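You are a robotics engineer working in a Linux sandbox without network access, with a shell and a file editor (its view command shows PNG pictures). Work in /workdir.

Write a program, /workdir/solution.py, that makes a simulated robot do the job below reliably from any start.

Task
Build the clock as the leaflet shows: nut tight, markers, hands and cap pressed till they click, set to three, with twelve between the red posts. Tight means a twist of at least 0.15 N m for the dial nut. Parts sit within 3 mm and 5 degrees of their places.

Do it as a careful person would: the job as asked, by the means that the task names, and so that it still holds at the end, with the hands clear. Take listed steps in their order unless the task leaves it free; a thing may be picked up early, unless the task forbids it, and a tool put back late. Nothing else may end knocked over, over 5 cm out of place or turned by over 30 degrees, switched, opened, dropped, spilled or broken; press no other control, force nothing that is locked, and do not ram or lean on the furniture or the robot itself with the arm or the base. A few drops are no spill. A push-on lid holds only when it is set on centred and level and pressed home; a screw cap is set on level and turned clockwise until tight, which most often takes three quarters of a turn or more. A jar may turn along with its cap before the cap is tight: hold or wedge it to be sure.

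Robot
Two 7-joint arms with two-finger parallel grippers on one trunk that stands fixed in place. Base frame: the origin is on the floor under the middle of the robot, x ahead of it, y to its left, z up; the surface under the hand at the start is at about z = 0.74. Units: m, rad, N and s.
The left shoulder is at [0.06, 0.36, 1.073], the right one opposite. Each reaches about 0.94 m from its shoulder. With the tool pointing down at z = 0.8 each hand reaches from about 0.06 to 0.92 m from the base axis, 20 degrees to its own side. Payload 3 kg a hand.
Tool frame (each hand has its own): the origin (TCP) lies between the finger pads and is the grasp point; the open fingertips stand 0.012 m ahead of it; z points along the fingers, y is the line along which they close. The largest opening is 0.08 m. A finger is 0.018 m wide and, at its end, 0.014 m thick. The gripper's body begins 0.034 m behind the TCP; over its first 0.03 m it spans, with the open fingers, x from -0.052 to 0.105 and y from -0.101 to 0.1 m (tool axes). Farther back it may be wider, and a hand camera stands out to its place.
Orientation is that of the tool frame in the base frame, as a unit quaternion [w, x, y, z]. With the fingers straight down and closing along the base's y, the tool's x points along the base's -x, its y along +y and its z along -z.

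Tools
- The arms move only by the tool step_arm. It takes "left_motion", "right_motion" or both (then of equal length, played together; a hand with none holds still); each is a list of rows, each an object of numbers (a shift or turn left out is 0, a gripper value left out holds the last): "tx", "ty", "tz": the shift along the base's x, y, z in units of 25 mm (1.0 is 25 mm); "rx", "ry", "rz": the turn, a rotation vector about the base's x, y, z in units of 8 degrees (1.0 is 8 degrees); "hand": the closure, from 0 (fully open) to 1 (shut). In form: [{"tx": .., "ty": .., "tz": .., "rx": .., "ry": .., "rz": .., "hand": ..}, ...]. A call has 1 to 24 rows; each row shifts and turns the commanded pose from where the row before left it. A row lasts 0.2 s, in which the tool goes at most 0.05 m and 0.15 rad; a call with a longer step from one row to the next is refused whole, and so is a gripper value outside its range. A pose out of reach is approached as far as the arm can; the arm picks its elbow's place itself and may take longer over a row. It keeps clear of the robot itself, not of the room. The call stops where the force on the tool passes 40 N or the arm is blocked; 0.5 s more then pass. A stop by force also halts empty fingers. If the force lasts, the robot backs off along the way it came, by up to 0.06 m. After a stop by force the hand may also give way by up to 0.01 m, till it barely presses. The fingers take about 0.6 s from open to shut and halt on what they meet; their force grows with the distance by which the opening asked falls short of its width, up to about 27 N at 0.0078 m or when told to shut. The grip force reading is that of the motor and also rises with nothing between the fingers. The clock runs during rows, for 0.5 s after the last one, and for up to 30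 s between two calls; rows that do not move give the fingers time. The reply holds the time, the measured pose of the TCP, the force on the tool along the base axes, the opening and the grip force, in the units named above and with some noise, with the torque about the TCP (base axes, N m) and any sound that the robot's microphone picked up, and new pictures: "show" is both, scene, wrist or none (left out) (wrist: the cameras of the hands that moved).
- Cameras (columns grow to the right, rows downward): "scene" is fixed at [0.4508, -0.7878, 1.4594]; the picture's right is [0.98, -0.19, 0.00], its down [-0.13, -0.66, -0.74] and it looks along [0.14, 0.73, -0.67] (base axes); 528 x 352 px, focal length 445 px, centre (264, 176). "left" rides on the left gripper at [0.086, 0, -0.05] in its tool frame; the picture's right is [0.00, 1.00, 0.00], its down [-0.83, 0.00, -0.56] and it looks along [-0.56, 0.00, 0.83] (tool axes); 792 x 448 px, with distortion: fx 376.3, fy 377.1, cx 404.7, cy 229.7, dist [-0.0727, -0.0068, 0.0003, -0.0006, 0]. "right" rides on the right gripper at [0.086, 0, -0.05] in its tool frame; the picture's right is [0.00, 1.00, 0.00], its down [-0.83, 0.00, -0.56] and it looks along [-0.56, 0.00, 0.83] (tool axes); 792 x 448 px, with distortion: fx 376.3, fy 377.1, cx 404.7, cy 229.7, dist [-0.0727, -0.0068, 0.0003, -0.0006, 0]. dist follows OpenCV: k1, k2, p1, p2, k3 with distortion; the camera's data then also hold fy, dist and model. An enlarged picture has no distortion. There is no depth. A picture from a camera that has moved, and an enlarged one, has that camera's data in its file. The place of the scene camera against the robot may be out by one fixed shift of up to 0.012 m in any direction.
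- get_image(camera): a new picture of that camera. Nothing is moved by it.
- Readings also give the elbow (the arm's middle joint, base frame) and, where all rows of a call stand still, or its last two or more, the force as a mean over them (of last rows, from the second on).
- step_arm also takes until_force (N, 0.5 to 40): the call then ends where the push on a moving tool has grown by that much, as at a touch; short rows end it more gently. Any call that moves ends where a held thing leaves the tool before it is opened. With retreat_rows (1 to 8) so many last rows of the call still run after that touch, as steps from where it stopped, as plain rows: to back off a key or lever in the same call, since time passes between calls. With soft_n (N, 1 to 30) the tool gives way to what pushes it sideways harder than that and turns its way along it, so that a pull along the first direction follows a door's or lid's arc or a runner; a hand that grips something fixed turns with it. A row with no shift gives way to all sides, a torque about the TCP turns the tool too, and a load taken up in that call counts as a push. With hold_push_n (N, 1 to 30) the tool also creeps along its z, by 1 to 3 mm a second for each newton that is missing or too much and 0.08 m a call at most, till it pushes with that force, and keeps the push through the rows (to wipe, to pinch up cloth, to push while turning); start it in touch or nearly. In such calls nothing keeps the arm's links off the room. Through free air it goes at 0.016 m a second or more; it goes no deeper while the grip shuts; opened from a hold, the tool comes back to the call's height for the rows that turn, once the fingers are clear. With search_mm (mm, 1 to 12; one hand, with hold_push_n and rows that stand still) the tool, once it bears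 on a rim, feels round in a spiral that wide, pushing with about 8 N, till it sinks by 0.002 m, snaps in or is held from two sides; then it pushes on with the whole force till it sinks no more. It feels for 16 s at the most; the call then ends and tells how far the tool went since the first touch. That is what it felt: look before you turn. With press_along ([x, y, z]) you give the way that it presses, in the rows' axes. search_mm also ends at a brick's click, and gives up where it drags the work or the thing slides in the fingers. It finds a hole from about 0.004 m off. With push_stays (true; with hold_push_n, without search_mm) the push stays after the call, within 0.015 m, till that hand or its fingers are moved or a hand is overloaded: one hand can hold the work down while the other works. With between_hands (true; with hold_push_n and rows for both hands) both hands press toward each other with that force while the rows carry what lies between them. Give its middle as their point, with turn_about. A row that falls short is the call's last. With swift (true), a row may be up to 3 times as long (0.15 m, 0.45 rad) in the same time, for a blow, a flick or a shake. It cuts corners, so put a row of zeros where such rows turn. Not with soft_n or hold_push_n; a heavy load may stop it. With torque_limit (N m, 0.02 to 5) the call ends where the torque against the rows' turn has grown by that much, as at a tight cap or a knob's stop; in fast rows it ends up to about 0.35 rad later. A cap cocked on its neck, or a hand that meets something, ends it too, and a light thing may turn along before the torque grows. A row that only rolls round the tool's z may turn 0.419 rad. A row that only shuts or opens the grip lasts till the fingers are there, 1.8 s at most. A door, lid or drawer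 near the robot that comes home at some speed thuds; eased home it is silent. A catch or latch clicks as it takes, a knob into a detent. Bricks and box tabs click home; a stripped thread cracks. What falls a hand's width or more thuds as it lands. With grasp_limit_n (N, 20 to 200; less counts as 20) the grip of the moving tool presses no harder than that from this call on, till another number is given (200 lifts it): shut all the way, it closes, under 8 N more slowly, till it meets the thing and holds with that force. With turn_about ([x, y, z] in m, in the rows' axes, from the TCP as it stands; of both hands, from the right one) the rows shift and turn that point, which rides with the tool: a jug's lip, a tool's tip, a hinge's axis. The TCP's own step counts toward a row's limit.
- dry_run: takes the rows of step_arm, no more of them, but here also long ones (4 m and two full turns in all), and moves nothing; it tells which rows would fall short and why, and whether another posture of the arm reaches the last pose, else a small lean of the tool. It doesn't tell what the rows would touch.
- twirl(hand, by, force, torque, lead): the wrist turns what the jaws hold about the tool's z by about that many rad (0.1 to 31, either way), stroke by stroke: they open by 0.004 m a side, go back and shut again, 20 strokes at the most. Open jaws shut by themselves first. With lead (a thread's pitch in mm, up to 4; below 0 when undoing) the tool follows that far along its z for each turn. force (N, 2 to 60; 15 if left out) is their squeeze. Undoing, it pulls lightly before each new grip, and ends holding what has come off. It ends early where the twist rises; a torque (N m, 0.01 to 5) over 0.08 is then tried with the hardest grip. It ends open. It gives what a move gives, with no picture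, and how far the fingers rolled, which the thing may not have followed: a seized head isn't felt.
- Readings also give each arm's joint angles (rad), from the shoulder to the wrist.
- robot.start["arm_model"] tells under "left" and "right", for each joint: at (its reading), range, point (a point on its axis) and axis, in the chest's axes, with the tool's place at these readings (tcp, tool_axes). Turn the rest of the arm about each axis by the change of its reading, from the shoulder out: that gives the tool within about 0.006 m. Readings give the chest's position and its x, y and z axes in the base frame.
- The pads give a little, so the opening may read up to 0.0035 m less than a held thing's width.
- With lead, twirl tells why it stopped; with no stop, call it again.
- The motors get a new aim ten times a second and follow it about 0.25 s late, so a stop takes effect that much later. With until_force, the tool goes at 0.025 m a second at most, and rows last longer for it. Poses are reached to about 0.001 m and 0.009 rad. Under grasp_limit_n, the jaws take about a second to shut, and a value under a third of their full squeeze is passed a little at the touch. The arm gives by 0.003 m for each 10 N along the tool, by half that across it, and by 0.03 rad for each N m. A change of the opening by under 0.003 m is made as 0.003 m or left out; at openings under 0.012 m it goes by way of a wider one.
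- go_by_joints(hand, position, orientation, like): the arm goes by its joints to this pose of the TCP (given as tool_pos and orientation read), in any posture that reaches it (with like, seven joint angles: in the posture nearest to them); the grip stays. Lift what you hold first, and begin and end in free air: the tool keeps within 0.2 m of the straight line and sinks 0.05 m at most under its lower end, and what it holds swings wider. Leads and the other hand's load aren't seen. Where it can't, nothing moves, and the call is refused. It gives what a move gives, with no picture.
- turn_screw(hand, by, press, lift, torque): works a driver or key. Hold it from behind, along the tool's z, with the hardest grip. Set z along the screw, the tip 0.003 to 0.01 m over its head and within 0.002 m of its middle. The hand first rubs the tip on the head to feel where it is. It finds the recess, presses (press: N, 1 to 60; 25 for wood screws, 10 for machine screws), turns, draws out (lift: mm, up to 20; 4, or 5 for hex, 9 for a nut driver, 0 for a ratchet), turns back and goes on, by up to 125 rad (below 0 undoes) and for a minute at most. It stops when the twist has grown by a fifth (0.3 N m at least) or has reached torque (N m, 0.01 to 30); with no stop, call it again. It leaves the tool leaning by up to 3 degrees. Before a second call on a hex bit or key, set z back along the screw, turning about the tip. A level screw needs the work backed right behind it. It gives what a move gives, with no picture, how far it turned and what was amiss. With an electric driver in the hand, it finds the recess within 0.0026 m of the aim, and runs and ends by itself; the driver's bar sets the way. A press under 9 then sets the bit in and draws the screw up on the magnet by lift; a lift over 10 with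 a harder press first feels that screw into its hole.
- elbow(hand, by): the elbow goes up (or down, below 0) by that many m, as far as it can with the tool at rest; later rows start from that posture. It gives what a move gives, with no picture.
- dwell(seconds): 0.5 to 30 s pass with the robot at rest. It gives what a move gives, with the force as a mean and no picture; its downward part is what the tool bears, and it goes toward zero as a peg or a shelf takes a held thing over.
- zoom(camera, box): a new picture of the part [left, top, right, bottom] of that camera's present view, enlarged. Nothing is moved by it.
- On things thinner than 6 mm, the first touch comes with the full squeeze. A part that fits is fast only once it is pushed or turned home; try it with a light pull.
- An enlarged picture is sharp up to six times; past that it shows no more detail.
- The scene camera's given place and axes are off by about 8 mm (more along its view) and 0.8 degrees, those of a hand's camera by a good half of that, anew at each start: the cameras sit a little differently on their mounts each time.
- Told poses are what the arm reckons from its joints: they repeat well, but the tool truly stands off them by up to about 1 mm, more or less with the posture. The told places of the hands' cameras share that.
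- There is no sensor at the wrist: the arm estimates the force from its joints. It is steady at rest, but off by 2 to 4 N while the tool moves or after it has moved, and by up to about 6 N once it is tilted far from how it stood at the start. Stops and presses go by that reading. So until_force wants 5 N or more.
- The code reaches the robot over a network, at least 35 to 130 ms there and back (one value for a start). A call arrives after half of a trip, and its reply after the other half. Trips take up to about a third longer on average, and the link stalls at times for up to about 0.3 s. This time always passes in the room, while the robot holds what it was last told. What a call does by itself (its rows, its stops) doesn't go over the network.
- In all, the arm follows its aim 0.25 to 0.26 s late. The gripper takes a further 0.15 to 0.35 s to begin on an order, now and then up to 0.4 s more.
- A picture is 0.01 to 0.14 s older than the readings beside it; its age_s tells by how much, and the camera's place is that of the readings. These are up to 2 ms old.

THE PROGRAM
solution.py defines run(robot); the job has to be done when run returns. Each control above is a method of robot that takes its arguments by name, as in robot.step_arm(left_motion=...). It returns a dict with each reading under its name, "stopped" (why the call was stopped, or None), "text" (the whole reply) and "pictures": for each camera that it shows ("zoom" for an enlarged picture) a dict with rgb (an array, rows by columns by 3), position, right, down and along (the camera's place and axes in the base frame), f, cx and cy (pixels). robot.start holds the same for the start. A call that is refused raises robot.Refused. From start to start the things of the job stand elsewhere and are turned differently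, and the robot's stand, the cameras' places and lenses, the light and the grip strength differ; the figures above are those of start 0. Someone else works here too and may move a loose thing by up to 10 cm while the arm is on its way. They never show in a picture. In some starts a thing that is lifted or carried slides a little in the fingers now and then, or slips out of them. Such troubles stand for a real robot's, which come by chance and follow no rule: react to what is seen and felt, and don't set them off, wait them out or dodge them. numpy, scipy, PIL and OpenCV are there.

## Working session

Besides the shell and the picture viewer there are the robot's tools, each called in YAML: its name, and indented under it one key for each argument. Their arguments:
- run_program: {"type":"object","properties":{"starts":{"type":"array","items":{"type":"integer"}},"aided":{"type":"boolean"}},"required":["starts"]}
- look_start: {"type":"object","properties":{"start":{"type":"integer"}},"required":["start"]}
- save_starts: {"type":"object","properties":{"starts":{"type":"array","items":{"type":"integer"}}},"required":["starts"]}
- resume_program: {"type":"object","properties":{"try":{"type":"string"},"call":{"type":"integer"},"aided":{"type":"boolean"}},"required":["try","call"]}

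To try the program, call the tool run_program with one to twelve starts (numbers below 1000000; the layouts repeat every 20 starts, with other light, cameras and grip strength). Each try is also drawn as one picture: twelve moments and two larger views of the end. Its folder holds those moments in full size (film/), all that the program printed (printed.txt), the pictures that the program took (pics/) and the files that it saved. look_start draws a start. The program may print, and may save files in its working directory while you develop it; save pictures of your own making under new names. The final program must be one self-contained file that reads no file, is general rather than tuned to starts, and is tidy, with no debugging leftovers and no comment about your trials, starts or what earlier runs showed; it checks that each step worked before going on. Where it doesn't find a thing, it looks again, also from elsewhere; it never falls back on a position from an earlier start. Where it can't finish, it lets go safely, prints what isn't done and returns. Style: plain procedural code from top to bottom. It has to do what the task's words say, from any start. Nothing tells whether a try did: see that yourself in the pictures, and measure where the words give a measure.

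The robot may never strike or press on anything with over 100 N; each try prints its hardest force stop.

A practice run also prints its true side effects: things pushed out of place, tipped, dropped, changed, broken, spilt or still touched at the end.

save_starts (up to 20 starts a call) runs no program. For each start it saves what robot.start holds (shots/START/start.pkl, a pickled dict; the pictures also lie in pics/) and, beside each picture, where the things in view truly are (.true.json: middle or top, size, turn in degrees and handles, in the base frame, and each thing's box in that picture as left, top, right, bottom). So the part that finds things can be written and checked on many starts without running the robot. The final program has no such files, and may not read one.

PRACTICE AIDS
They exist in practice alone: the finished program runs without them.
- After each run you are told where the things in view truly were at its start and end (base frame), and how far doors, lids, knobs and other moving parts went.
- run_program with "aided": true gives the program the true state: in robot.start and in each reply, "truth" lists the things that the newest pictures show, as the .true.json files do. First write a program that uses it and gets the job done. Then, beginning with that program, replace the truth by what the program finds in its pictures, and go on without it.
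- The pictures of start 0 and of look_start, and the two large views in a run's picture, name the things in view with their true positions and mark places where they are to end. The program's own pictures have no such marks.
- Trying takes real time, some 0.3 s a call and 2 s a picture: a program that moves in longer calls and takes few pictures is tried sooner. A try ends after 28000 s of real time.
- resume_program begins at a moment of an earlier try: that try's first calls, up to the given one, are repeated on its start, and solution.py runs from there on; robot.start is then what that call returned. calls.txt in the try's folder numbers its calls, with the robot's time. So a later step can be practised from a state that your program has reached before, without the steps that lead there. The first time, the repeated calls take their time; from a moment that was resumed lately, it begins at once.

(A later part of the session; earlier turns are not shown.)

```bash
cd /workdir && wc -l dev/p*.py && cat dev/p1_base.py
```

```text
   399 dev/p1_base.py
   339 dev/p2_vision.py
   253 dev/p3_find.py
   179 dev/p4_handle.py
   138 dev/p5_movement.py
   352 dev/p6_parts.py
   293 dev/p6b_mount.py
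   192 dev/p7_panel.py
    96 dev/p9_run.py
  2241 total
"""Builds the poured clock: movement, rubber washer, panel, brass washer, nut, markers, hands, cap."""
from functools import partial
from itertools import dropwhile, permutations
from types import SimpleNamespace

import cv2
import numpy as np
from scipy.ndimage import gaussian_filter1d, maximum_filter
from scipy.optimize import least_squares
from scipy.spatial.transform import Rotation

MM = 0.001
DEG = np.pi / 180
UP = np.array([0.0, 0.0, 1.0])
HANDS = ("left", "right")

# The robot. A tool pose is (x, y, z, yaw, lean about x, lean about y); yaw 0 has the camera toward the robot.
SIDE = {"left": 1, "right": -1}
TOOL_DOWN = np.diag([-1.0, 1.0, -1.0])
FULL_OPENING = 80 * MM
FINGERTIP = 12 * MM
HAND_POINTS = MM * np.array(  # in the tool's frame: its body, the box on its back, the camera and the wrist
    [(x, y, -34) for x in (-20, 0, 20) for y in np.linspace(-101, 101, 15)]
    + [(x, y, z) for x in (-52, -36) for y in (-30, 0, 30) for z in (-45, -65, -85)]
    + [(x, y, -46) for x in (72, 88, 105) for y in (-14, 14)]
    + [(x, y, z) for x in (-50, 50) for y in (-40, 0, 40) for z in (-105, -135, -165)])
TABLE_Z = 0.74

# The kit. Heights are above the table unless a name says otherwise.
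BOARD = 9 * MM
CASE_HALF, CASE_HEIGHT = 27.5 * MM, 16.5 * MM
SHAFT = ((4 * MM, 36.8 * MM), (2.35 * MM, 46 * MM), (1.35 * MM, 60 * MM))  # radius, top above the case's foot
HANGER = (46.5 * MM, 8.5 * MM, 2 * MM)  # reach from the shaft, half width, height above the case's foot
POCKET_FLOOR, POCKET_TOP, SEAT, GUIDE_TOP = 34.5 * MM, 39.6 * MM, 54 * MM, 63.5 * MM
POST = (74.2 * MM, 101 * MM)
PANEL_HALF, PANEL_THICKNESS, PANEL_ON_BLOCK = 90 * MM, 6 * MM, 55 * MM
HOLE_CIRCLE = 73 * MM
CLOCK_STEPS = MM * np.array([(103, 64), (82, 70), (67, 86), (14, 100)])  # half widths and heights that enclose the clock
NUT_PITCH, NUT_TWIST = 1 * MM, 0.24  # the twist in N m, with a margin over the 0.15 asked for
HOLE_RADIUS = {"large marker": 3.85 * MM, "small marker": 2.62 * MM, "shaft": 4.5 * MM}
SEATS = {"rubber washer": CASE_HEIGHT, "brass washer": 26.3 * MM, "dial nut": 28.3 * MM,  # above the case's foot
         "hour hand": 39.6 * MM, "minute hand": 48.2 * MM, "cap": 56.2 * MM}
HOURS = {"hour hand": 3, "minute hand": 12}
UNDER = {"hour hand": "dial nut", "minute hand": "hour hand", "cap": "minute hand"}


def round_part(radius, height, top, grip, tint, bore=0.0, bevel=0.0, dome=0.0, pin=(0, 0), blade=()):
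    """Sizes in millimetres. top is the height of its top where it is laid out, grip how far the fingertips reach below that."""
    return SimpleNamespace(radius=radius * MM, height=height * MM, top=top * MM, grip=grip * MM, tint=tint,
                           bore=bore * MM, bevel=bevel * MM, dome=dome * MM, pin_radius=pin[0] * MM,
                           pin=pin[1] * MM, blade=np.array(blade) * MM)


PARTS = {
    "rubber washer": round_part(13, 4, 20, 4.5, "dark", bore=4.4),
    "brass washer": round_part(11, 2, 18, 3.2, "gold", bore=4.4),
    "dial nut": round_part(11.4, 9, 18, 7.8, "grey", bore=4.3, bevel=0.75),
    "large marker": round_part(8, 9, 28, 7.8, "gold", bevel=0.8, pin=(3.7, 5)),
    "small marker": round_part(6, 9, 28, 7.8, "dark", bevel=0.8, pin=(2.45, 5)),
    "hour hand": round_part(7, 8, 17, 6.8, "gold", bore=2.6, blade=((12, 3.8), (33, 6.5), (46, 0.3))),
    "minute hand": round_part(7, 8, 17, 6.8, "gold", bore=1.6, blade=((12, 3), (48, 4.5), (66, 0.3))),
    "cap": round_part(6, 9, 18, 7.5, "red", dome=3),
}

W = SimpleNamespace()  # the robot and what is known so far


class Trouble(Exception):
    """A step did not go as planned."""


# ---------------------------------------------------------------- frames

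def frame(position=(0, 0, 0), rotation=np.eye(3)):
    result = np.eye(4)
    result[:3, :3], result[:3, 3] = rotation, position
    return result


def turn(vector):
    return Rotation.from_rotvec(vector).as_matrix()


def turn_vector(rotation):
    return Rotation.from_matrix(rotation).as_rotvec()


def upright(position, yaw=0.0):
    return frame(position, turn(yaw * UP))


def nudge(x):
    """The frame for three shifts and a rotation vector."""
    return frame(x[:3], turn(x[3:6]))


def place(pose, points):
    return np.asarray(points, float) @ pose[:3, :3].T + pose[:3, 3]


def inverse(pose):
    return np.linalg.inv(pose)


def heading(angle):
    return np.stack([np.cos(angle), np.sin(angle), np.zeros_like(angle)], -1)


def bearing(vector):
    return np.arctan2(vector[1], vector[0])


def lean_of(pose):
    return np.arccos(np.clip(pose[2, 2], -1, 1))


def tipped(pose, vector, pivot):
    """A pose turned by a rotation vector about one of its own points."""
    point = place(pose, pivot)
    return frame(point, turn(vector)) @ frame(-point) @ pose


def wrap(angle, period=2 * np.pi):
    return (angle + period / 2) % period - period / 2


def unit(vectors):
    return vectors / np.linalg.norm(vectors, axis=-1, keepdims=True)


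def apart(a, b):
    """Level distance between two points."""
    return float(np.hypot(a[0] - b[0], a[1] - b[1]))


def tool_frame(pose):
    return frame(pose[:3], turn([pose[4], pose[5], 0]) @ turn(pose[3] * UP) @ TOOL_DOWN)


def tool_pose(tool, near_yaw):
    """The inverse of tool_frame, with the yaw that lies nearest to near_yaw."""
    axis = np.cross(UP, -tool[:3, 2])
    lean = axis / np.sinc(np.arccos(np.clip(-tool[2, 2], -1, 1)) / np.pi)
    yaw = bearing((turn(-lean) @ tool[:3, :3] @ TOOL_DOWN)[:, 0])
    return np.r_[tool[:3, 3], near_yaw + wrap(yaw - near_yaw), lean[:2]]


def pose_at(position, yaw=0.0, pitch=0.0):
    """A tool pose; a pitch above zero makes the camera look more steeply down."""
    return np.r_[position, yaw, pitch * heading(yaw + np.pi / 2)[:2]]


def raised(pose, by):
    return pose + np.r_[0, 0, by, 0, 0, 0]


# ---------------------------------------------------------------- moving

def listen(reply):
    W.clicks += any(word in line for line in reply["text"].splitlines() if line.startswith("heard")
                    for word in ("snap", "click"))
    return reply


def note(reply):
    """Keeps a reply, and notices in it when a held thing is gone."""
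    before, W.reply, W.settled = W.reply, listen(reply), False
    if W.held is not None:
        hand, name = W.held.hand, W.held.name
        if opening(hand) < W.held.opening - W.held.give or "left the tool" in (reply["stopped"] or ""):
            W.held, W.lost = None, (before[hand + "_tool_pos"] + reading(hand, "tool_pos")) / 2
            raise Trouble(f"the {name} slipped out of the fingers")
    return reply


def reading(hand, name):
    return np.array(W.reply[f"{hand}_{name}"])


def tool_now(hand):
    w, x, y, z = reading(hand, "orientation")
    return frame(reading(hand, "tool_pos"), Rotation.from_quat([x, y, z, w]).as_matrix())


def pose_now(hand):
    return tool_pose(tool_now(hand), W.aim[hand][3])


def opening(hand):
    return float(reading(hand, "grip_width"))


def row(shift=np.zeros(3), spin=np.zeros(3)):
    values = np.r_[np.asarray(shift) / (25 * MM), np.asarray(spin) / (8 * DEG)]
    return dict(zip(("tx", "ty", "tz", "rx", "ry", "rz"), map(float, values)))


def play(paths, **options):
    """Runs the hands through lists of tool poses, one row each. Returns why it was stopped, or None."""
    count = len(next(iter(paths.values())))
    for first in range(0, count, 24):
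        motions = {}
        for hand, path in paths.items():
            tools = [tool_frame(pose) for pose in [W.aim[hand], *path[first:first + 24]]]
            motions[hand + "_motion"] = [row(b[:3, 3] - a[:3, 3], turn_vector(b[:3, :3] @ a[:3, :3].T))
                                         for a, b in zip(tools, tools[1:])]
        stopped = note(W.robot.step_arm(**motions, **options))["stopped"]
        for hand, path in paths.items():
            done = path[first:first + 24]
            W.aim[hand] = np.array(done[len(done) // 2 if stopped else -1])
            if stopped:
                W.aim[hand] = pose_now(hand)
        if stopped:
            return stopped
    return None


def lines(goals, speed):
    """Straight paths from the present aims to the goals, all with the same number of rows."""
    steps = 1
    for hand, goal in goals.items():
        change = goal - W.aim[hand]
        steps = max(steps, np.linalg.norm(change[:3]) / (0.2 * speed),
                    (abs(change[3]) + np.linalg.norm(change[4:])) / 0.14)
    return {hand: list(np.linspace(W.aim[hand], goal, int(np.ceil(steps)) + 1)[1:]) for hand, goal in goals.items()}


def move_hands(goals, speed=0.2):
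    """A move through free air. The arm lands up to half a millimetre off its aim, so the aim is averaged."""
    stopped = play(lines(goals, speed))
    if stopped:
        raise Trouble(f"a move was stopped: {stopped}")
    for hand, goal in goals.items():
        error = pose_now(hand) - goal
        if np.linalg.norm(error[:3]) > 6 * MM:
            W.aim[hand] = goal + error
            raise Trouble(f"the {hand} hand fell short of its goal")
        W.aim[hand] = goal + 0.3 * error


def move(hand, goal, speed=0.2):
    move_hands({hand: goal}, speed)


def lift(hand, by, speed=0.1):
    """Straight up from a touch or a press, after which the aim is no longer known."""
    play(lines({hand: raised(W.aim[hand], by)}, speed))
    W.aim[hand] = pose_now(hand)


def set_jaws(hand, width):
    """A stop by force halts the fingers, so the order is then given again."""
    closure = float(np.clip(1 - width / FULL_OPENING, 0, 1))
    for _ in range(3):
        if not note(W.robot.step_arm(**{hand + "_motion": [{"hand": closure}]}))["stopped"]:
            return
        W.aim[hand] = pose_now(hand)


def rest(seconds=0.5):
    note(W.robot.dwell(seconds=seconds))
    W.settled = True


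def shoulder(hand):
    return np.array([0.06, 0.36 * SIDE[hand], 1.073])


def azimuth(hand, pose):
    return bearing(pose[:3] - shoulder(hand))


def follow_wrist(hand):
    """Takes up the tool's pose after the arm has gone its own way."""
    W.aim[hand][3] = SIDE[hand] * reading(hand, "joint angles")[6] + azimuth(hand, W.aim[hand])
    W.aim[hand] = pose_now(hand)


def spare_reach(hand, pose):
    """How much farther the arm could stretch at this tool pose."""
    axis = tool_frame(pose)[:3, 2]
    offset = pose[:3] - 0.207 * axis - shoulder(hand)
    along = offset @ axis
    return 0.719 - np.hypot(along, np.linalg.norm(offset - along * axis) - 0.088)


def cramped(hand, pose):
    """By how much the wrist is too near the shoulder for the elbow to fold at this tool pose."""
    return max(0.0, 0.31 - apart(pose[:3] - 0.207 * tool_frame(pose)[:3, 2], shoulder(hand)))


def spare_roll(hand, pose):
    """How far the last wrist joint stays from its stops at this tool pose."""
    roll = SIDE[hand] * (pose[3] - azimuth(hand, pose))
    return min(119 * DEG - roll, roll + 209 * DEG)


# ---------------------------------------------------------------- cameras

def told_camera(picture):
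    axes = np.array([picture["right"], picture["down"], picture["along"]]).T
    return frame(picture["position"], Rotation.from_matrix(axes).as_matrix())


def project(view, points):
    seen = (np.asarray(points) - view.camera[:3, 3]) @ view.camera[:3, :3]
    return seen[..., :2] / np.maximum(seen[..., 2:], 1e-3) * view.f + view.centre


def on_level(view, pixels, z):
    """Where the rays through these pixels meet the height z."""
    slopes = (np.asarray(pixels) - view.centre) / view.f
    rays = np.concatenate([slopes, np.ones_like(slopes[..., :1])], -1) @ view.camera[:3, :3].T
    return view.camera[:3, 3] + rays * (z - view.camera[2, 3]) / rays[..., 2:]


def hide(view, corners):
    """Marks the part of a view that a convex body with these corners covers."""
    hull = cv2.convexHull(np.clip(project(view, corners), -2e4, 2e4).astype(np.int32))
    cv2.fillConvexPoly(view.clear, hull, 0)


def make_view(hand, picture, rgb, f, centre, clear):
    """A picture with its calibrated camera, the tool's frame at that moment and the fingers masked."""
    tool = frame(reading(hand, "tool_pos"), (told_camera(picture) @ inverse(W.told_mount[hand]))[:3, :3])
    view = SimpleNamespace(hand=hand, shade=np.log(rgb.astype(np.float32) + 16), clear=clear, fields={},
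                           f=f, centre=np.array(centre), tool=tool, camera=tool @ W.mount[hand])
    half, margin = opening(hand) / 2, W.mount_doubt[hand]
    for side in (-1, 1):
        for sections in (((0.012, 0, 0.014), (-0.006, 0, 0.014)), ((-0.006, 0.005, 0.014), (-0.03, 0.013, 0.03))):
            hide(view, place(tool, [(x * (0.0095 + margin), side * (half + y), z + margin) for x in (-1, 1)
                                    for z, inner, outer in sections for y in (inner - margin / 4, outer + margin)]))
    return view


def enlarge(hand, box):
    if not W.settled:
        rest()
    return listen(W.robot.zoom(camera=hand, box=[float(edge) for edge in box]))["pictures"]["zoom"]


def close_view(hand, points, margin):
    """An enlarged picture that holds these points with a margin around them."""
    lens = W.lens[hand]
    seen = place(inverse(tool_now(hand) @ W.mount[hand]), np.atleast_2d(points))
    slopes = seen[:, :2] / seen[:, 2:]
    square = (slopes ** 2).sum(1, keepdims=True).clip(0, 2)
    pixels = slopes * (1 + lens.k1 * square + lens.k2 * square ** 2) * lens.f + lens.centre
    spread = margin * lens.f / seen[:, 2:] * np.sqrt(1 + square)
    low, high = (pixels - spread).min(0), (pixels + spread).max(0)
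    size = lens.size * np.clip(((high - low) / lens.size).max(), 1 / 6, 1)
    corner = np.clip((low + high - size) / 2, 0, lens.size - size)
    picture = enlarge(hand, np.r_[corner, corner + size])
    rgb = picture["rgb"]
    centre = (picture["cx"] - 0.5, picture["cy"] - 0.5)
    return make_view(hand, picture, rgb, picture["f"], centre, np.ones(rgb.shape[:2], np.uint8))


def wide_view(hand):
    """The camera's whole field at twice its resolution, blended from four enlarged pictures."""
    lens = W.lens[hand]
    f, size, centre = 2 * lens.f, tuple(int(n) for n in 2.1 * lens.size), 2.1 * lens.centre
    total, weights = np.zeros((size[1], size[0], 3), np.float32), np.zeros(size[::-1], np.float32)
    for corner in np.array([(0, 0), (0.46, 0), (0, 0.46), (0.46, 0.46)]):
        picture = enlarge(hand, np.r_[corner * lens.size, (corner + 0.54) * lens.size])
        scale = f / picture["f"]
        warp = np.c_[scale * np.eye(2), centre - scale * np.array([picture["cx"] - 0.5, picture["cy"] - 0.5])]
        inside = np.pad(np.ones(np.array(picture["rgb"].shape[:2]) - 4, np.uint8), 2)
        weight = cv2.warpAffine(cv2.distanceTransform(inside, cv2.DIST_L1, 3), warp, size)
        tile = cv2.warpAffine(picture["rgb"], warp, size).astype(np.float32)
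        shared = (weight > 1) & (weights > 1)
        if shared.any():
            tile *= (total[shared] / weights[shared, None]).sum(0) / tile[shared].sum(0)
        total += tile * weight[..., None]
        weights += weight
    rgb = total / np.maximum(weights, 1e-6)[..., None]
    return make_view(hand, picture, rgb, f, centre, (weights > 1).astype(np.uint8))


def viewpoint(hand, target, distance, yaw=0.0, pitch=0.0):
    """The tool pose that has the target in the middle of the hand's picture."""
    pose = pose_at(np.zeros(3), yaw, pitch)
    pose[:3] = target - place(tool_frame(pose) @ W.mount[hand], [0, 0, distance])
    return pose


def begin(robot):
    W.robot, W.reply, W.settled, W.clicks, W.table, W.dragged = robot, robot.start, False, 0, TABLE_Z, 0.0
    W.cradle = W.movement = W.panel = W.held = W.lost = W.taken = W.examined = None
    W.views, W.failed_grips, W.homes, W.filled, W.panel_seated = [], [], {}, set(), False
    W.aim, W.lens, W.told_mount, W.mount, W.mount_doubt = {}, {}, {}, {}, {}
    for hand in HANDS:
        picture = robot.start["pictures"][hand]
        W.aim[hand] = tool_pose(tool_now(hand), 0.0)
        W.lens[hand] = SimpleNamespace(f=picture["f"], centre=np.array([picture["cx"], picture["cy"]]),
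                                       k1=picture["dist"][0], k2=picture["dist"][1],
                                       size=np.array(picture["rgb"].shape[1::-1], float))
        W.told_mount[hand] = inverse(tool_now(hand)) @ told_camera(picture)
        W.mount[hand], W.mount_doubt[hand] = W.told_mount[hand], 8 * MM
```

```bash
cd /workdir && cat dev/p6b_mount.py
```

```text
# ---------------------------------------------------------------- keeping track of the clock, whose cradle is loose

def shaft_point(height):
    return place(W.movement, [0, 0, height])


def hole_point(hour):
    return place(W.panel, hole_places()[hour])


def seat_point(name):
    """Where the middle of a part's foot belongs."""
    return hole_point(W.hour) if PARTS[name].pin else shaft_point(SEATS[name])


def hand_for(point, preferred="left"):
    if W.held is not None:
        return W.held.hand
    return preferred if spare_reach(preferred, pose_at(point + 14 * MM * UP)) > 15 * MM else other(preferred)


def follow_clock(pose, former):
    """Moves all that is known of the clock on the table as one of its parts was seen to have moved."""
    change = upright(np.r_[pose[:2, 3], 0], bearing(pose[:, 0])) @ inverse(upright(np.r_[former[:2, 3], 0], bearing(former[:, 0])))
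    W.cradle, W.movement, W.panel = change @ W.cradle, change @ W.movement, change @ W.panel


def measure_dial(hand, point):
    """Measures the dial about a point, past what the hand may hold. Returns the picture."""
    view = close_view(hand, point, 85 * MM)
    if W.held is not None:
        hide_part(view, PARTS[W.held.name], view.tool @ W.held.pose, 3 * MM)
    pose = search([view], dial_outline, turned(W.panel, np.arange(-3, 4) * DEG), 8 * MM, 0.7 * MM)[0]
    pose, seen = fit([view], dial_outline, pose, doubts(2 * MM, MM, DEG))
    print("   dial", (pose - W.panel)[:3, 3] * 1000, round(seen, 2))
    if seen < 0.5:
        raise Trouble("the panel is not where it was")
    follow_clock(pose, W.panel)
    W.panel = pose
    return view


def measure_shaft(views, outline):
    """Measures where the shaft stands. With the panel on, the dial has been measured first."""
    pose = search(views, outline, [W.movement], (1.6 if W.panel_seated else 5) * MM, 0.4 * MM)[0]
    pose, seen = fit(views, outline, pose, doubts(MM, 0.3 * MM), 0.6 * MM)
    print("   shaft", (pose - W.movement)[:3, 3] * 1000, round(seen, 2), round(likeness(views, outline, pose), 2))
    if seen > 0.45:
        follow_clock(pose, W.movement)
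    elif not W.panel_seated:
        raise Trouble("the shaft is not where it was")


def part_at(hand, name, pointing=None):
    """Looks whether a part stands on its seat or a little above it. Returns the pose of its foot, or None."""
    part, highest = PARTS[name], (10 if name == "dial nut" else 5) * MM
    outline = partial(round_outline, without_blade(part))
    for yaw in (0, -60 * DEG):
        travel(hand, pose_at(seat_point(name) + 62 * MM * UP, yaw))
        if W.panel_seated:
            measure_dial(hand, seat_point(name))
        foot = seat_point(name)
        tip = place(upright(foot, pointing or 0.0), [part_size(part), 0, 0])
        view = close_view(hand, [foot, foot + 30 * MM * UP, tip], part.radius + 10 * MM)
        if SEATS.get(name, 1) < SEATS["hour hand"]:
            measure_shaft([view], partial(shaft_outline, above=SEATS[name] + part.height + highest - 3 * MM))
        foot = seat_point(name)
        poses = [upright(foot + (part.height + up) * UP, pointing or 0.0) for up in np.arange(-1.5 * MM, highest, 0.4 * MM)]
        pose = search([view], outline, poses, 1.2 * MM, 0.4 * MM, [heading(yaw + np.pi / 2), np.zeros(3)])[0]
        pose, blade_score = aim_blade([view], part, pose) if len(part.blade) else (pose, 1.0)
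        pose, seen = fit([view], partial(round_outline, part), pose, part_doubts(part, 0.3 * MM, MM), 0.7 * MM)
        print("   sits", (pose[:3, 3] - foot - part.height * UP) * 1000, round(wrap(bearing(pose[:, 0]) - (pointing or 0)) / DEG, 1), round(seen, 2), round(likeness([view], outline, pose), 2), round(blade_score, 2))
        if seen > 0.45 and blade_score > 0.55 and tint_fits(view, name, pose):
            return pose @ frame(-part.height * UP)
    return None


def already_there(hand, name, pointing=None):
    """Whether an earlier attempt has left the part in its place."""
    there = W.attempt > 0 and W.held is None and part_at(hand, name, pointing) is not None
    W.lost = None if there else W.lost
    return there


# ---------------------------------------------------------------- putting parts on the shaft

def blade_yaw(pointing):
    """The tool's yaw over the clock at which the held hand points this way."""
    hand = W.held.hand
    yaw = pointing - bearing((TOOL_DOWN @ W.held.pose[:3, :3])[:, 0])
    choices = [wrap(yaw) + turns * 2 * np.pi for turns in (-1, 0, 1)]
    return max(choices, key=lambda choice: spare_roll(hand, pose_at(W.movement[:3, 3], choice)))


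def over_shaft(pointing=None):
    """Brings the held part just over the shaft's tip, measuring both. Returns the tool pose that has it on its seat."""
    hand, name, views = W.held.hand, W.held.name, []
    part, yaw = PARTS[name], 0.0 if pointing is None else blade_yaw(pointing)
    aside = max((yaw - 50 * DEG, yaw + 50 * DEG), key=lambda look: spare_roll(hand, pose_at(W.movement[:3, 3], look)))
    for look in (aside, yaw):
        beside = 13 * MM * bool(len(part.blade)) * heading(look + np.pi / 2)
        (move if views else travel)(hand, tool_with(shaft_point(SHAFT[-1][1]) + 12 * MM * UP + beside, look))
        if W.panel_seated and not views:
            measure_dial(hand, W.panel[:3, 3])
        tip = place(tool_now(hand) @ W.held.pose, [part_size(part), 0, -part.height])
        views.append(close_view(hand, [shaft_point(SEATS[name] - 8 * MM), held_point(), tip], part.radius + 7 * MM))
        measure_held(views[-1])
    measure_shaft(views, partial(stack_outline, name))
    yaw = 0.0 if pointing is None else blade_yaw(pointing)
    move(hand, tool_with(shaft_point(SHAFT[-1][1] + 2.5 * MM), yaw), 0.05)
    return tool_with(seat_point(name), yaw)


def slide_on(hand, goal, slack, caught=0.0):
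    """Lowers the held part to within some slack of its seat, feeling for the opening if it bears on a rim.
    Otherwise it is lifted off again, unless it is low enough to have been caught."""
    def within(height):
        print("   down", (pose_now(hand) - goal)[:3] * 1000)
        return W.clicks or pose_now(hand)[2] < goal[2] + height

    touch_down(hand, goal[2] - 2.5 * MM, step=1.5 * MM)
    if within(slack):
        return
    push(hand, 8, search_mm=2.5)
    if not within(min(slack, 4 * MM)):
        touch_down(hand, goal[2] - 2.5 * MM, step=1.5 * MM)
    if within(max(slack, caught)):
        return
    rise(hand)
    W.held.spoiled = W.attempt % 2 == 1
    raise Trouble(f"the {W.held.name} does not go on")


def press_with_fingers(hand, name, force):
    """Presses on a part's top with the fingertips, which stand to both sides of the shaft if it goes through."""
    part = PARTS[name]
    pose = pose_at(seat_point(name) + (part.height + FINGERTIP) * UP)
    set_jaws(hand, 6 * MM if len(part.blade) else 3 * part.bore)
    travel(hand, raised(pose, 20 * MM))
    touch_down(hand, pose[2] - 3 * MM, step=1.2 * MM)
    push(hand, force)
    print("   top press", (pose_now(hand) - pose)[:3] * 1000, W.clicks)
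    lift(hand, 30 * MM)


def fit_washer(name):
    hand = hand_for(shaft_point(SHAFT[-1][1]))
    if not already_there(hand, name):
        fetch(name, hand)
        slide_on(hand, over_shaft(), SHAFT[0][1] - SEATS[name] - 3 * MM)
        let_go()
    for _ in range(2):
        pose = part_at(hand, name)
        if pose is not None and pose[2, 3] < seat_point(name)[2] + 2.5 * MM:
            return
        press_with_fingers(hand, name, 6)
    W.lost = seat_point(name)
    raise Trouble(f"the {name} does not lie flat in its place")


def nut_is_tight(hand):
    """Whether a short further turn meets a twist well over the one asked for."""
    width = 2 * PARTS["dial nut"].radius
    if spare_roll(hand, W.aim[hand] - np.r_[0, 0, 0, 30 * DEG, 0, 0]) < 0:
        move(hand, W.aim[hand] + np.r_[0, 0, 0, 45 * DEG, 0, 0])
    gripped, start = grip(hand, width), W.aim[hand].copy()
    stopped = play({hand: [start - np.r_[0, 0, 0, angle, 0, 0] for angle in np.arange(3, 16, 3) * DEG]}, torque_limit=NUT_TWIST)
    print("   twist", round((pose_now(hand) - start)[3] / DEG, 1), bool(stopped))
    return gripped and stopped is not None and "torque" in stopped


def twirl(hand, angle, lead):
    """Turns the nut clockwise stroke by stroke. Returns whether the twist has risen."""
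    stopped = note(W.robot.twirl(hand=hand, by=angle, force=15, torque=NUT_TWIST, lead=lead / MM))["stopped"]
    follow_wrist(hand)
    return "twist" in (stopped or "")


def tighten_nut():
    """Starts the nut on its thread and runs it down, taking it afresh where it stands after every few turns."""
    hand, name = hand_for(shaft_point(SHAFT[-1][1])), "dial nut"
    part, tight = PARTS[name], False
    if not already_there(hand, name):
        fetch(name, hand)
        slide_on(hand, over_shaft(), 8.2 * MM, 13 * MM)
        W.held = None
        twirl(hand, 12, NUT_PITCH)
        lift(hand, 30 * MM)
    for _ in range(7):
        pose = part_at(hand, name)
        if pose is None:
            W.lost = seat_point(name)
            raise Trouble("the dial nut is not on the bush")
        left = max(pose[2, 3] - seat_point(name)[2], 0.0)
        if tight and left < 2.5 * MM:
            return
        set_jaws(hand, 2 * part.radius + 10 * MM)
        move(hand, grip_pose(part, upright(seat_point(name) + (part.height + left / 2) * UP), W.aim[hand][3]), 0.05)
        tight = twirl(hand, 31, NUT_PITCH / 2) and nut_is_tight(hand)
        set_jaws(hand, 2 * part.radius + 10 * MM)
        lift(hand, 30 * MM)
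    raise Trouble("the dial nut does not come tight")


def pointing_to(hour):
    return bearing(W.cradle[:, 0]) - hour * np.pi / 6


def turn_hand(hand, name, foot, angle):
    """Turns a hand by its hub while it is still loose on the shaft; once it has clicked it is fast."""
    part = PARTS[name]
    yaws = yaw_choices(hand, foot[:3, 3], bearing(foot[:, 0]) + np.array([0, np.pi]))
    yaw = max(yaws, key=lambda yaw: min(spare_roll(hand, pose_at(foot[:3, 3], yaw + by)) for by in (0, angle)))
    goal = grip_pose(part, frame((part.height + MM) * UP) @ foot, yaw)
    set_jaws(hand, 2 * part.radius + 8 * MM)
    travel(hand, raised(goal, 30 * MM))
    touch_down(hand, goal[2], step=3 * MM)
    set_jaws(hand, 0)
    play(lines({hand: W.aim[hand] + np.r_[0, 0, 0, angle, 0, 0]}, 0.03), torque_limit=0.25)
    set_jaws(hand, 2 * part.radius + 8 * MM)
    lift(hand, 30 * MM)


def click_home(hand, name, pointing=None):
    """Presses the held part home, and then with the fingertips if no click was heard."""
    if W.held is not None:
        push(hand, 20)
        print("   pushed", W.clicks)
        let_go()
    for force in (28, 30, 30):
        if W.clicks:
            return
        foot = part_at(hand, name, pointing)
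        if foot is None:
            W.lost = seat_point(name)
            raise Trouble(f"the {name} is not in its place")
        error = 0.0 if pointing is None else wrap(pointing - bearing(foot[:, 0]))
        if abs(error) > (3 + W.attempt) * DEG:
            turn_hand(hand, name, foot, error)
        else:
            press_with_fingers(hand, name, force)
    if not W.clicks:
        raise Trouble(f"the {name} does not click")


def fit_hand(name, preferred):
    hand, pointing = hand_for(shaft_point(SHAFT[-1][1]), preferred), pointing_to(HOURS[name])
    if not already_there(hand, name, pointing):
        fetch(name, hand, pointing)
        slide_on(hand, over_shaft(pointing), 3 * MM)
    click_home(hand, name, pointing_to(HOURS[name]))


def fit_cap():
    hand, name = hand_for(shaft_point(SHAFT[-1][1])), "cap"
    if not already_there(hand, name):
        fetch(name, hand)
        slide_on(hand, over_shaft(), 2.2 * MM)
    click_home(hand, name)


# ---------------------------------------------------------------- the markers

def over_hole(hour):
    """Brings the held marker just over its hole, measuring both. Returns the tool pose that has it on its seat."""
    hand, part = W.held.hand, PARTS[W.held.name]
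    travel(hand, tool_with(hole_point(hour) + 60 * MM * UP, 0.0))
    measure_dial(hand, hole_point(hour))
    move(hand, tool_with(hole_point(hour) + (part.pin + 10 * MM) * UP, 0.0))
    view = close_view(hand, [hole_point(hour), held_point()], 14 * MM)
    measure_held(view)
    outline = partial(hole_outline, hole_kind(hour))
    hole = search([view], outline, [upright(hole_point(hour))], 2 * MM, 0.3 * MM)[0]
    hole, seen = fit([view], outline, hole, doubts(MM, 0.3 * MM), 0.6 * MM)
    print("   hole", hour, (hole[:3, 3] - hole_point(hour)) * 1000, round(seen, 2))
    middle = (hole[:3, 3] + hole_point(hour)) / 2 if seen > 0.45 else hole_point(hour)
    move(hand, tool_with(middle + (part.pin + 2 * MM) * UP, 0.0), 0.03)
    return tool_with(middle, 0.0)


def set_marker(name):
    """Sets a marker into one of the empty holes of its size, the farthest first: those may need the right hand."""
    if W.attempt == 0:
        empty = [hour for hour in range(12) if hole_kind(hour) == name and hour not in W.filled]
        W.hour = max(empty, key=lambda hour: apart(hole_point(hour), shoulder("left")))
    hand = hand_for(hole_point(W.hour))
    if not already_there(hand, name):
        fetch(name, hand)
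        slide_on(hand, over_hole(W.hour), 2.3 * MM)
    click_home(hand, name)
    W.filled.add(W.hour)
```

```bash
cd /workdir && cat dev/p4_handle.py dev/p9_run.py
```

```text
# ---------------------------------------------------------------- getting about and looking around

CARRY = 140 * MM  # the height above the table at which the tool travels
PARKING = {"left": (0.5, 0.35, 1.2), "right": (0.36, -0.44, 1.05)}
LOOKOUTS = {"left": ((0.53, 0.17, 1.02, 22), (0.42, 0.17, 1.02, 22), (0.6, 0.2, 1.02, 15), (0.48, -0.04, 1.04, 22)),
            "right": ((0.51, -0.3, 1.08, 22), (0.42, -0.33, 1.02, 22), (0.6, -0.35, 1.02, 15), (0.48, -0.1, 1.04, 22))}
CALIBRATION_VIEWS = ((-70, 12, 0.22), (0, -8, 0.27), (0, 18, 0.2), (80, 25, 0.2), (160, 12, 0.22))  # yaw, pitch, range


def other(hand):
    return HANDS[hand == "left"]


def rise(hand):
    """Straight up to the travelling height."""
    for _ in range(2):
        short = W.table + CARRY - W.aim[hand][2]
        if short > 3 * MM:
            lift(hand, short, 0.2)


def swing(hand, goal):
    """Turns the tool on the spot by the last joint alone, and sets the elbow upright over the arm."""
    joints, angle = reading(hand, "joint angles"), azimuth(hand, goal)
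    like = [-SIDE[hand] * angle, joints[1], 0.0, joints[3], 0.0, joints[5], SIDE[hand] * (goal[3] - angle)]
    x, y, z, w = Rotation.from_matrix(tool_frame(goal)[:3, :3]).as_quat().tolist()
    try:
        reply = note(W.robot.go_by_joints(hand=hand, position=goal[:3].tolist(), orientation=[w, x, y, z],
                                          like=[float(joint) for joint in like]))
    except W.robot.Refused:
        print("   swing refused", hand, goal, joints)
        move(hand, goal)
        return
    W.aim[hand] = goal.copy()
    if reply["stopped"]:
        W.aim[hand] = pose_now(hand)
        raise Trouble(f"a turn was stopped: {reply['stopped']}")


def cross(hand, goal):
    """A move high above the table. Big turns by rows would swing the elbow out, so they are left to the wrist."""
    unturned = goal.copy()
    unturned[3] = W.aim[hand][3] + azimuth(hand, goal) - azimuth(hand, W.aim[hand])
    small = abs(goal[3] - unturned[3]) < 50 * DEG
    if small or np.abs(unturned - W.aim[hand]).max() > 2 * MM:
        move(hand, goal if small else unturned)
    if abs(reading(hand, "joint angles")[2]) > 0.3:
        high = raised(goal, max(0.0, W.table + 0.22 - goal[2]))
        move(hand, raised(W.aim[hand], high[2] - goal[2]))
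        swing(hand, high)
        move(hand, goal)
    elif not small:
        swing(hand, goal)


def park(hand):
    goal = pose_at(PARKING[hand])
    if np.abs(W.aim[hand] - goal).max() > 0.02:
        rise(hand)
        cross(hand, goal)


def travel(hand, goal):
    """Up, across and down to a tool pose, with the other hand out of the way."""
    park(other(hand))
    if apart(goal, W.aim[hand]) > 15 * MM or np.abs(goal[3:] - W.aim[hand][3:]).max() > 10 * DEG:
        rise(hand)
        cross(hand, raised(goal, max(0.0, W.table + CARRY - goal[2])))
        if goal[2] > W.table + CARRY - MM:
            return
    move(hand, goal)


def lookout(hand, index):
    *position, pitch = LOOKOUTS[hand][index]
    return pose_at(position, 0.0, pitch * DEG)


def look_around(hand):
    """Yields wide pictures of the table: the latest ones first, then new ones from place after place."""
    yield from sorted(W.views[::-1], key=lambda view: view.hand != hand)[:4]
    for looker in (hand, other(hand)):
        for index in range(len(LOOKOUTS[looker])):
            travel(looker, lookout(looker, index))
            W.views.append(wide_view(looker))
            yield W.views[-1]


def calibration_marks(view):
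    """The panel's holes for the right camera, the markers in their rack for the left one."""
    if view.hand == "right":
        panel = find_panel(view, W.table + PANEL_ON_BLOCK)
        if panel is None:
            return [], []
        panel[:3, 3] = on_level(view, project(view, panel[:3, 3]), W.table + PANEL_ON_BLOCK)
        outlines = [partial(hole_outline, hole_kind(hour)) for hour in range(12)]
        return outlines, place(panel, hole_places())
    markers = [(name, pose) for name in ("small marker", "large marker") for pose in find_parts(view, name)]
    middle = np.median([pose[:3, 3] for _, pose in markers] or [np.zeros(3)], 0)
    markers = [(name, pose) for name, pose in markers if apart(pose[:3, 3], middle) < 0.13]
    if len(markers) < 6:
        return [], []
    pixels = project(view, [pose[:3, 3] for _, pose in markers])
    return ([partial(round_outline, PARTS[name]) for name, _ in markers],
            on_level(view, pixels, W.table + PARTS["small marker"].top))


def calibrate(hand):
    """Finds how a camera really sits on its hand, by looking at the same marks from all round."""
    for index in (0, 1, 0, 2, 3):
        W.mount[hand] = W.told_mount[hand]
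        travel(hand, lookout(hand, index))
        overview = wide_view(hand)
        outlines, marks = calibration_marks(overview)
        if not outlines:
            continue
        views = []
        for yaw, pitch, distance in CALIBRATION_VIEWS:
            yaw = yaw if hand == "right" else -yaw - 20
            travel(hand, viewpoint(hand, np.mean(marks, 0), distance, yaw * DEG, pitch * DEG))
            views.append(close_view(hand, marks, 25 * MM))
        marks, spread = solve_mount(views, outlines, marks, size_known=hand == "right")
        if spread < 0.5 * MM:
            W.mount_doubt[hand] = 1.5 * MM
            overview.camera = overview.tool @ W.mount[hand]
            W.views.append(overview)
            if hand == "right":
                W.table = marks[0, 2] - PANEL_ON_BLOCK
            return
    raise Trouble(f"the {hand} camera could not be calibrated")


# ---------------------------------------------------------------- gripping and feeling

def touch_down(hand, z, force=6.0, step=1.0 * MM):
    """Lowers the tool slowly to the height z. Returns whether it touched something on the way."""
    goal = raised(W.aim[hand], z - W.aim[hand][2])
    return play(lines({hand: goal}, step / 0.2), until_force=force) is not None


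def grip(hand, width):
    """Shuts the jaws. Returns whether they stand as on a thing of this width."""
    set_jaws(hand, 0)
    return width - 4.5 * MM < opening(hand) < width + 1.5 * MM


def hold(hand, name, pose):
    """Notes that the jaws have gripped a thing that stands at this pose."""
    W.held = SimpleNamespace(hand=hand, name=name, pose=inverse(tool_now(hand)) @ pose, opening=opening(hand),
                             give=1.3 * MM if name == "rubber washer" else 2.5 * MM, spoiled=False)


def let_go(room=10 * MM):
    hand, W.held = W.held.hand, None
    set_jaws(hand, opening(hand) + room)
    lift(hand, 30 * MM)


def push(hand, force, seconds=1.6, **options):
    """Presses straight down with this force."""
    rows = {hand + "_motion": [row()] * round(seconds / 0.2)}
    note(W.robot.step_arm(**rows, hold_push_n=force, press_along=[0, 0, -1], **options))
    W.aim[hand] = pose_now(hand)


def clearance(pose, floor):
    """How far the hand's body and camera stay from the clock and from a level floor at this tool pose."""
    points = place(tool_frame(pose), HAND_POINTS)
    local = place(inverse(W.cradle), points)
    level = np.abs(local[:, :2]).max(1)
    return min(points[:, 2].min() - floor, *(np.maximum(level - half, local[:, 2] - top).min() for half, top in CLOCK_STEPS))


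def yaw_choices(hand, position, yaws):
    """The given yaws and their full turns that the wrist can take at this place, nearest to neutral first."""
    choices = [wrap(yaw) + turns * 2 * np.pi for yaw in yaws for turns in (-1, 0, 1)]
    return sorted((yaw for yaw in choices if spare_roll(hand, pose_at(position, yaw)) > 8 * DEG), key=abs)


# ---------------------------------------------------------------- the job

def lift_hands():
    """Takes both hands up; one that holds nothing opens first."""
    rest()
    for hand in HANDS:
        follow_wrist(hand)
        if W.aim[hand][2] < W.table + CARRY - 3 * MM and (W.held is None or W.held.hand != hand):
            set_jaws(hand, min(opening(hand) + 8 * MM, FULL_OPENING))
        rise(hand)
        if np.abs(W.aim[hand][4:]).max() > 30 * DEG:
            move(hand, pose_at(W.aim[hand][:3], W.aim[hand][3]))


def regroup():
    """After a trouble: the hands up, and a fresh look at where the clock stands."""
    W.views.clear()
    lift_hands()
    if W.cradle is not None:
        measure_cradle(W.held.hand if W.held else hand_for(W.cradle[:3, 3] + 0.1 * UP))


def inspect_clock():
    """Checks from above that the markers and the cap are in their places and that the hands show three o'clock."""
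    hand, amiss = hand_for(shaft_point(SHAFT[-1][1])), []
    travel(hand, viewpoint(hand, W.panel[:3, 3], 0.25, (0, 40, -40)[W.attempt % 3] * DEG, 15 * DEG))
    view = measure_dial(hand, W.panel[:3, 3])
    for name, foot in [(hole_kind(hour), hole_point(hour)) for hour in range(12)] + [("cap", seat_point("cap"))]:
        part = PARTS[name]
        score = search([view], partial(round_outline, part), [upright(foot + part.height * UP)], 2 * MM, 0.5 * MM)[1]
        print("   final", name, round(score, 2))
        amiss += [f"a {name} is not in its place"] * int(score < 0.35)
    for name, hour in HOURS.items():
        part = PARTS[name]
        pose = aim_blade([view], part, upright(seat_point(name) + part.height * UP, pointing_to(hour)), 45)[0]
        pose, seen = fit([view], partial(blade_outline, part), pose, doubts(MM, yaw=3 * DEG))
        error = wrap(bearing(pose[:, 0]) - pointing_to(hour))
        print(f"The {name} is {abs(error) / DEG:.1f} degrees off {hour}.", round(seen, 2))
        amiss += [f"the {name} does not point to {hour}"] * int(seen < 0.4 or abs(error) > 5 * DEG)
    if amiss:
        raise Trouble(", ".join(amiss))


def persist(name, step):
    """Tries a step until it has worked. Returns whether it has."""
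    W.clicks = 0
    for W.attempt in range(6):
        try:
            if W.attempt:
                regroup()
            step()
            return True
        except (Trouble, W.robot.Refused) as trouble:
            print(f"TROUBLE {name}: {trouble}")
    return False


STEPS = [("calibrating the right camera", partial(calibrate, "right")),
         ("calibrating the left camera", partial(calibrate, "left")),
         ("movement", seat_movement),
         ("rubber washer", partial(fit_washer, "rubber washer")),
         ("panel", seat_panel),
         ("brass washer", partial(fit_washer, "brass washer")),
         ("dial nut", tighten_nut),
         *[(f"large marker {count + 1}", partial(set_marker, "large marker")) for count in range(4)],
         *[(f"small marker {count + 1}", partial(set_marker, "small marker")) for count in range(8)],
         ("hour hand", partial(fit_hand, "hour hand", "right")),
         ("minute hand", partial(fit_hand, "minute hand", "left")),
         ("cap", fit_cap),
         ("last look at the clock", inspect_clock)]


def stand_back():
    """Sets down what a hand may still hold, and takes both hands away from the clock."""
    def free_hand():
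        if W.held is not None and W.held.name == "movement":
            touch_down(W.held.hand, W.table + FINGERTIP + CASE_HEIGHT, step=4 * MM)
            let_go()
        elif W.held is not None:
            set_down()

    for action in (free_hand, free_hand, lift_hands, partial(park, "left"), partial(park, "right")):
        try:
            action()
        except (Trouble, W.robot.Refused) as trouble:
            print(f"While standing back: {trouble}")


def run(robot):
    begin(robot)
    undone = [name for name, _ in dropwhile(lambda step: persist(*step), STEPS)]
    stand_back()
    print("Not done: " + ", ".join(undone) if undone else "The clock is built and set to three.")
```

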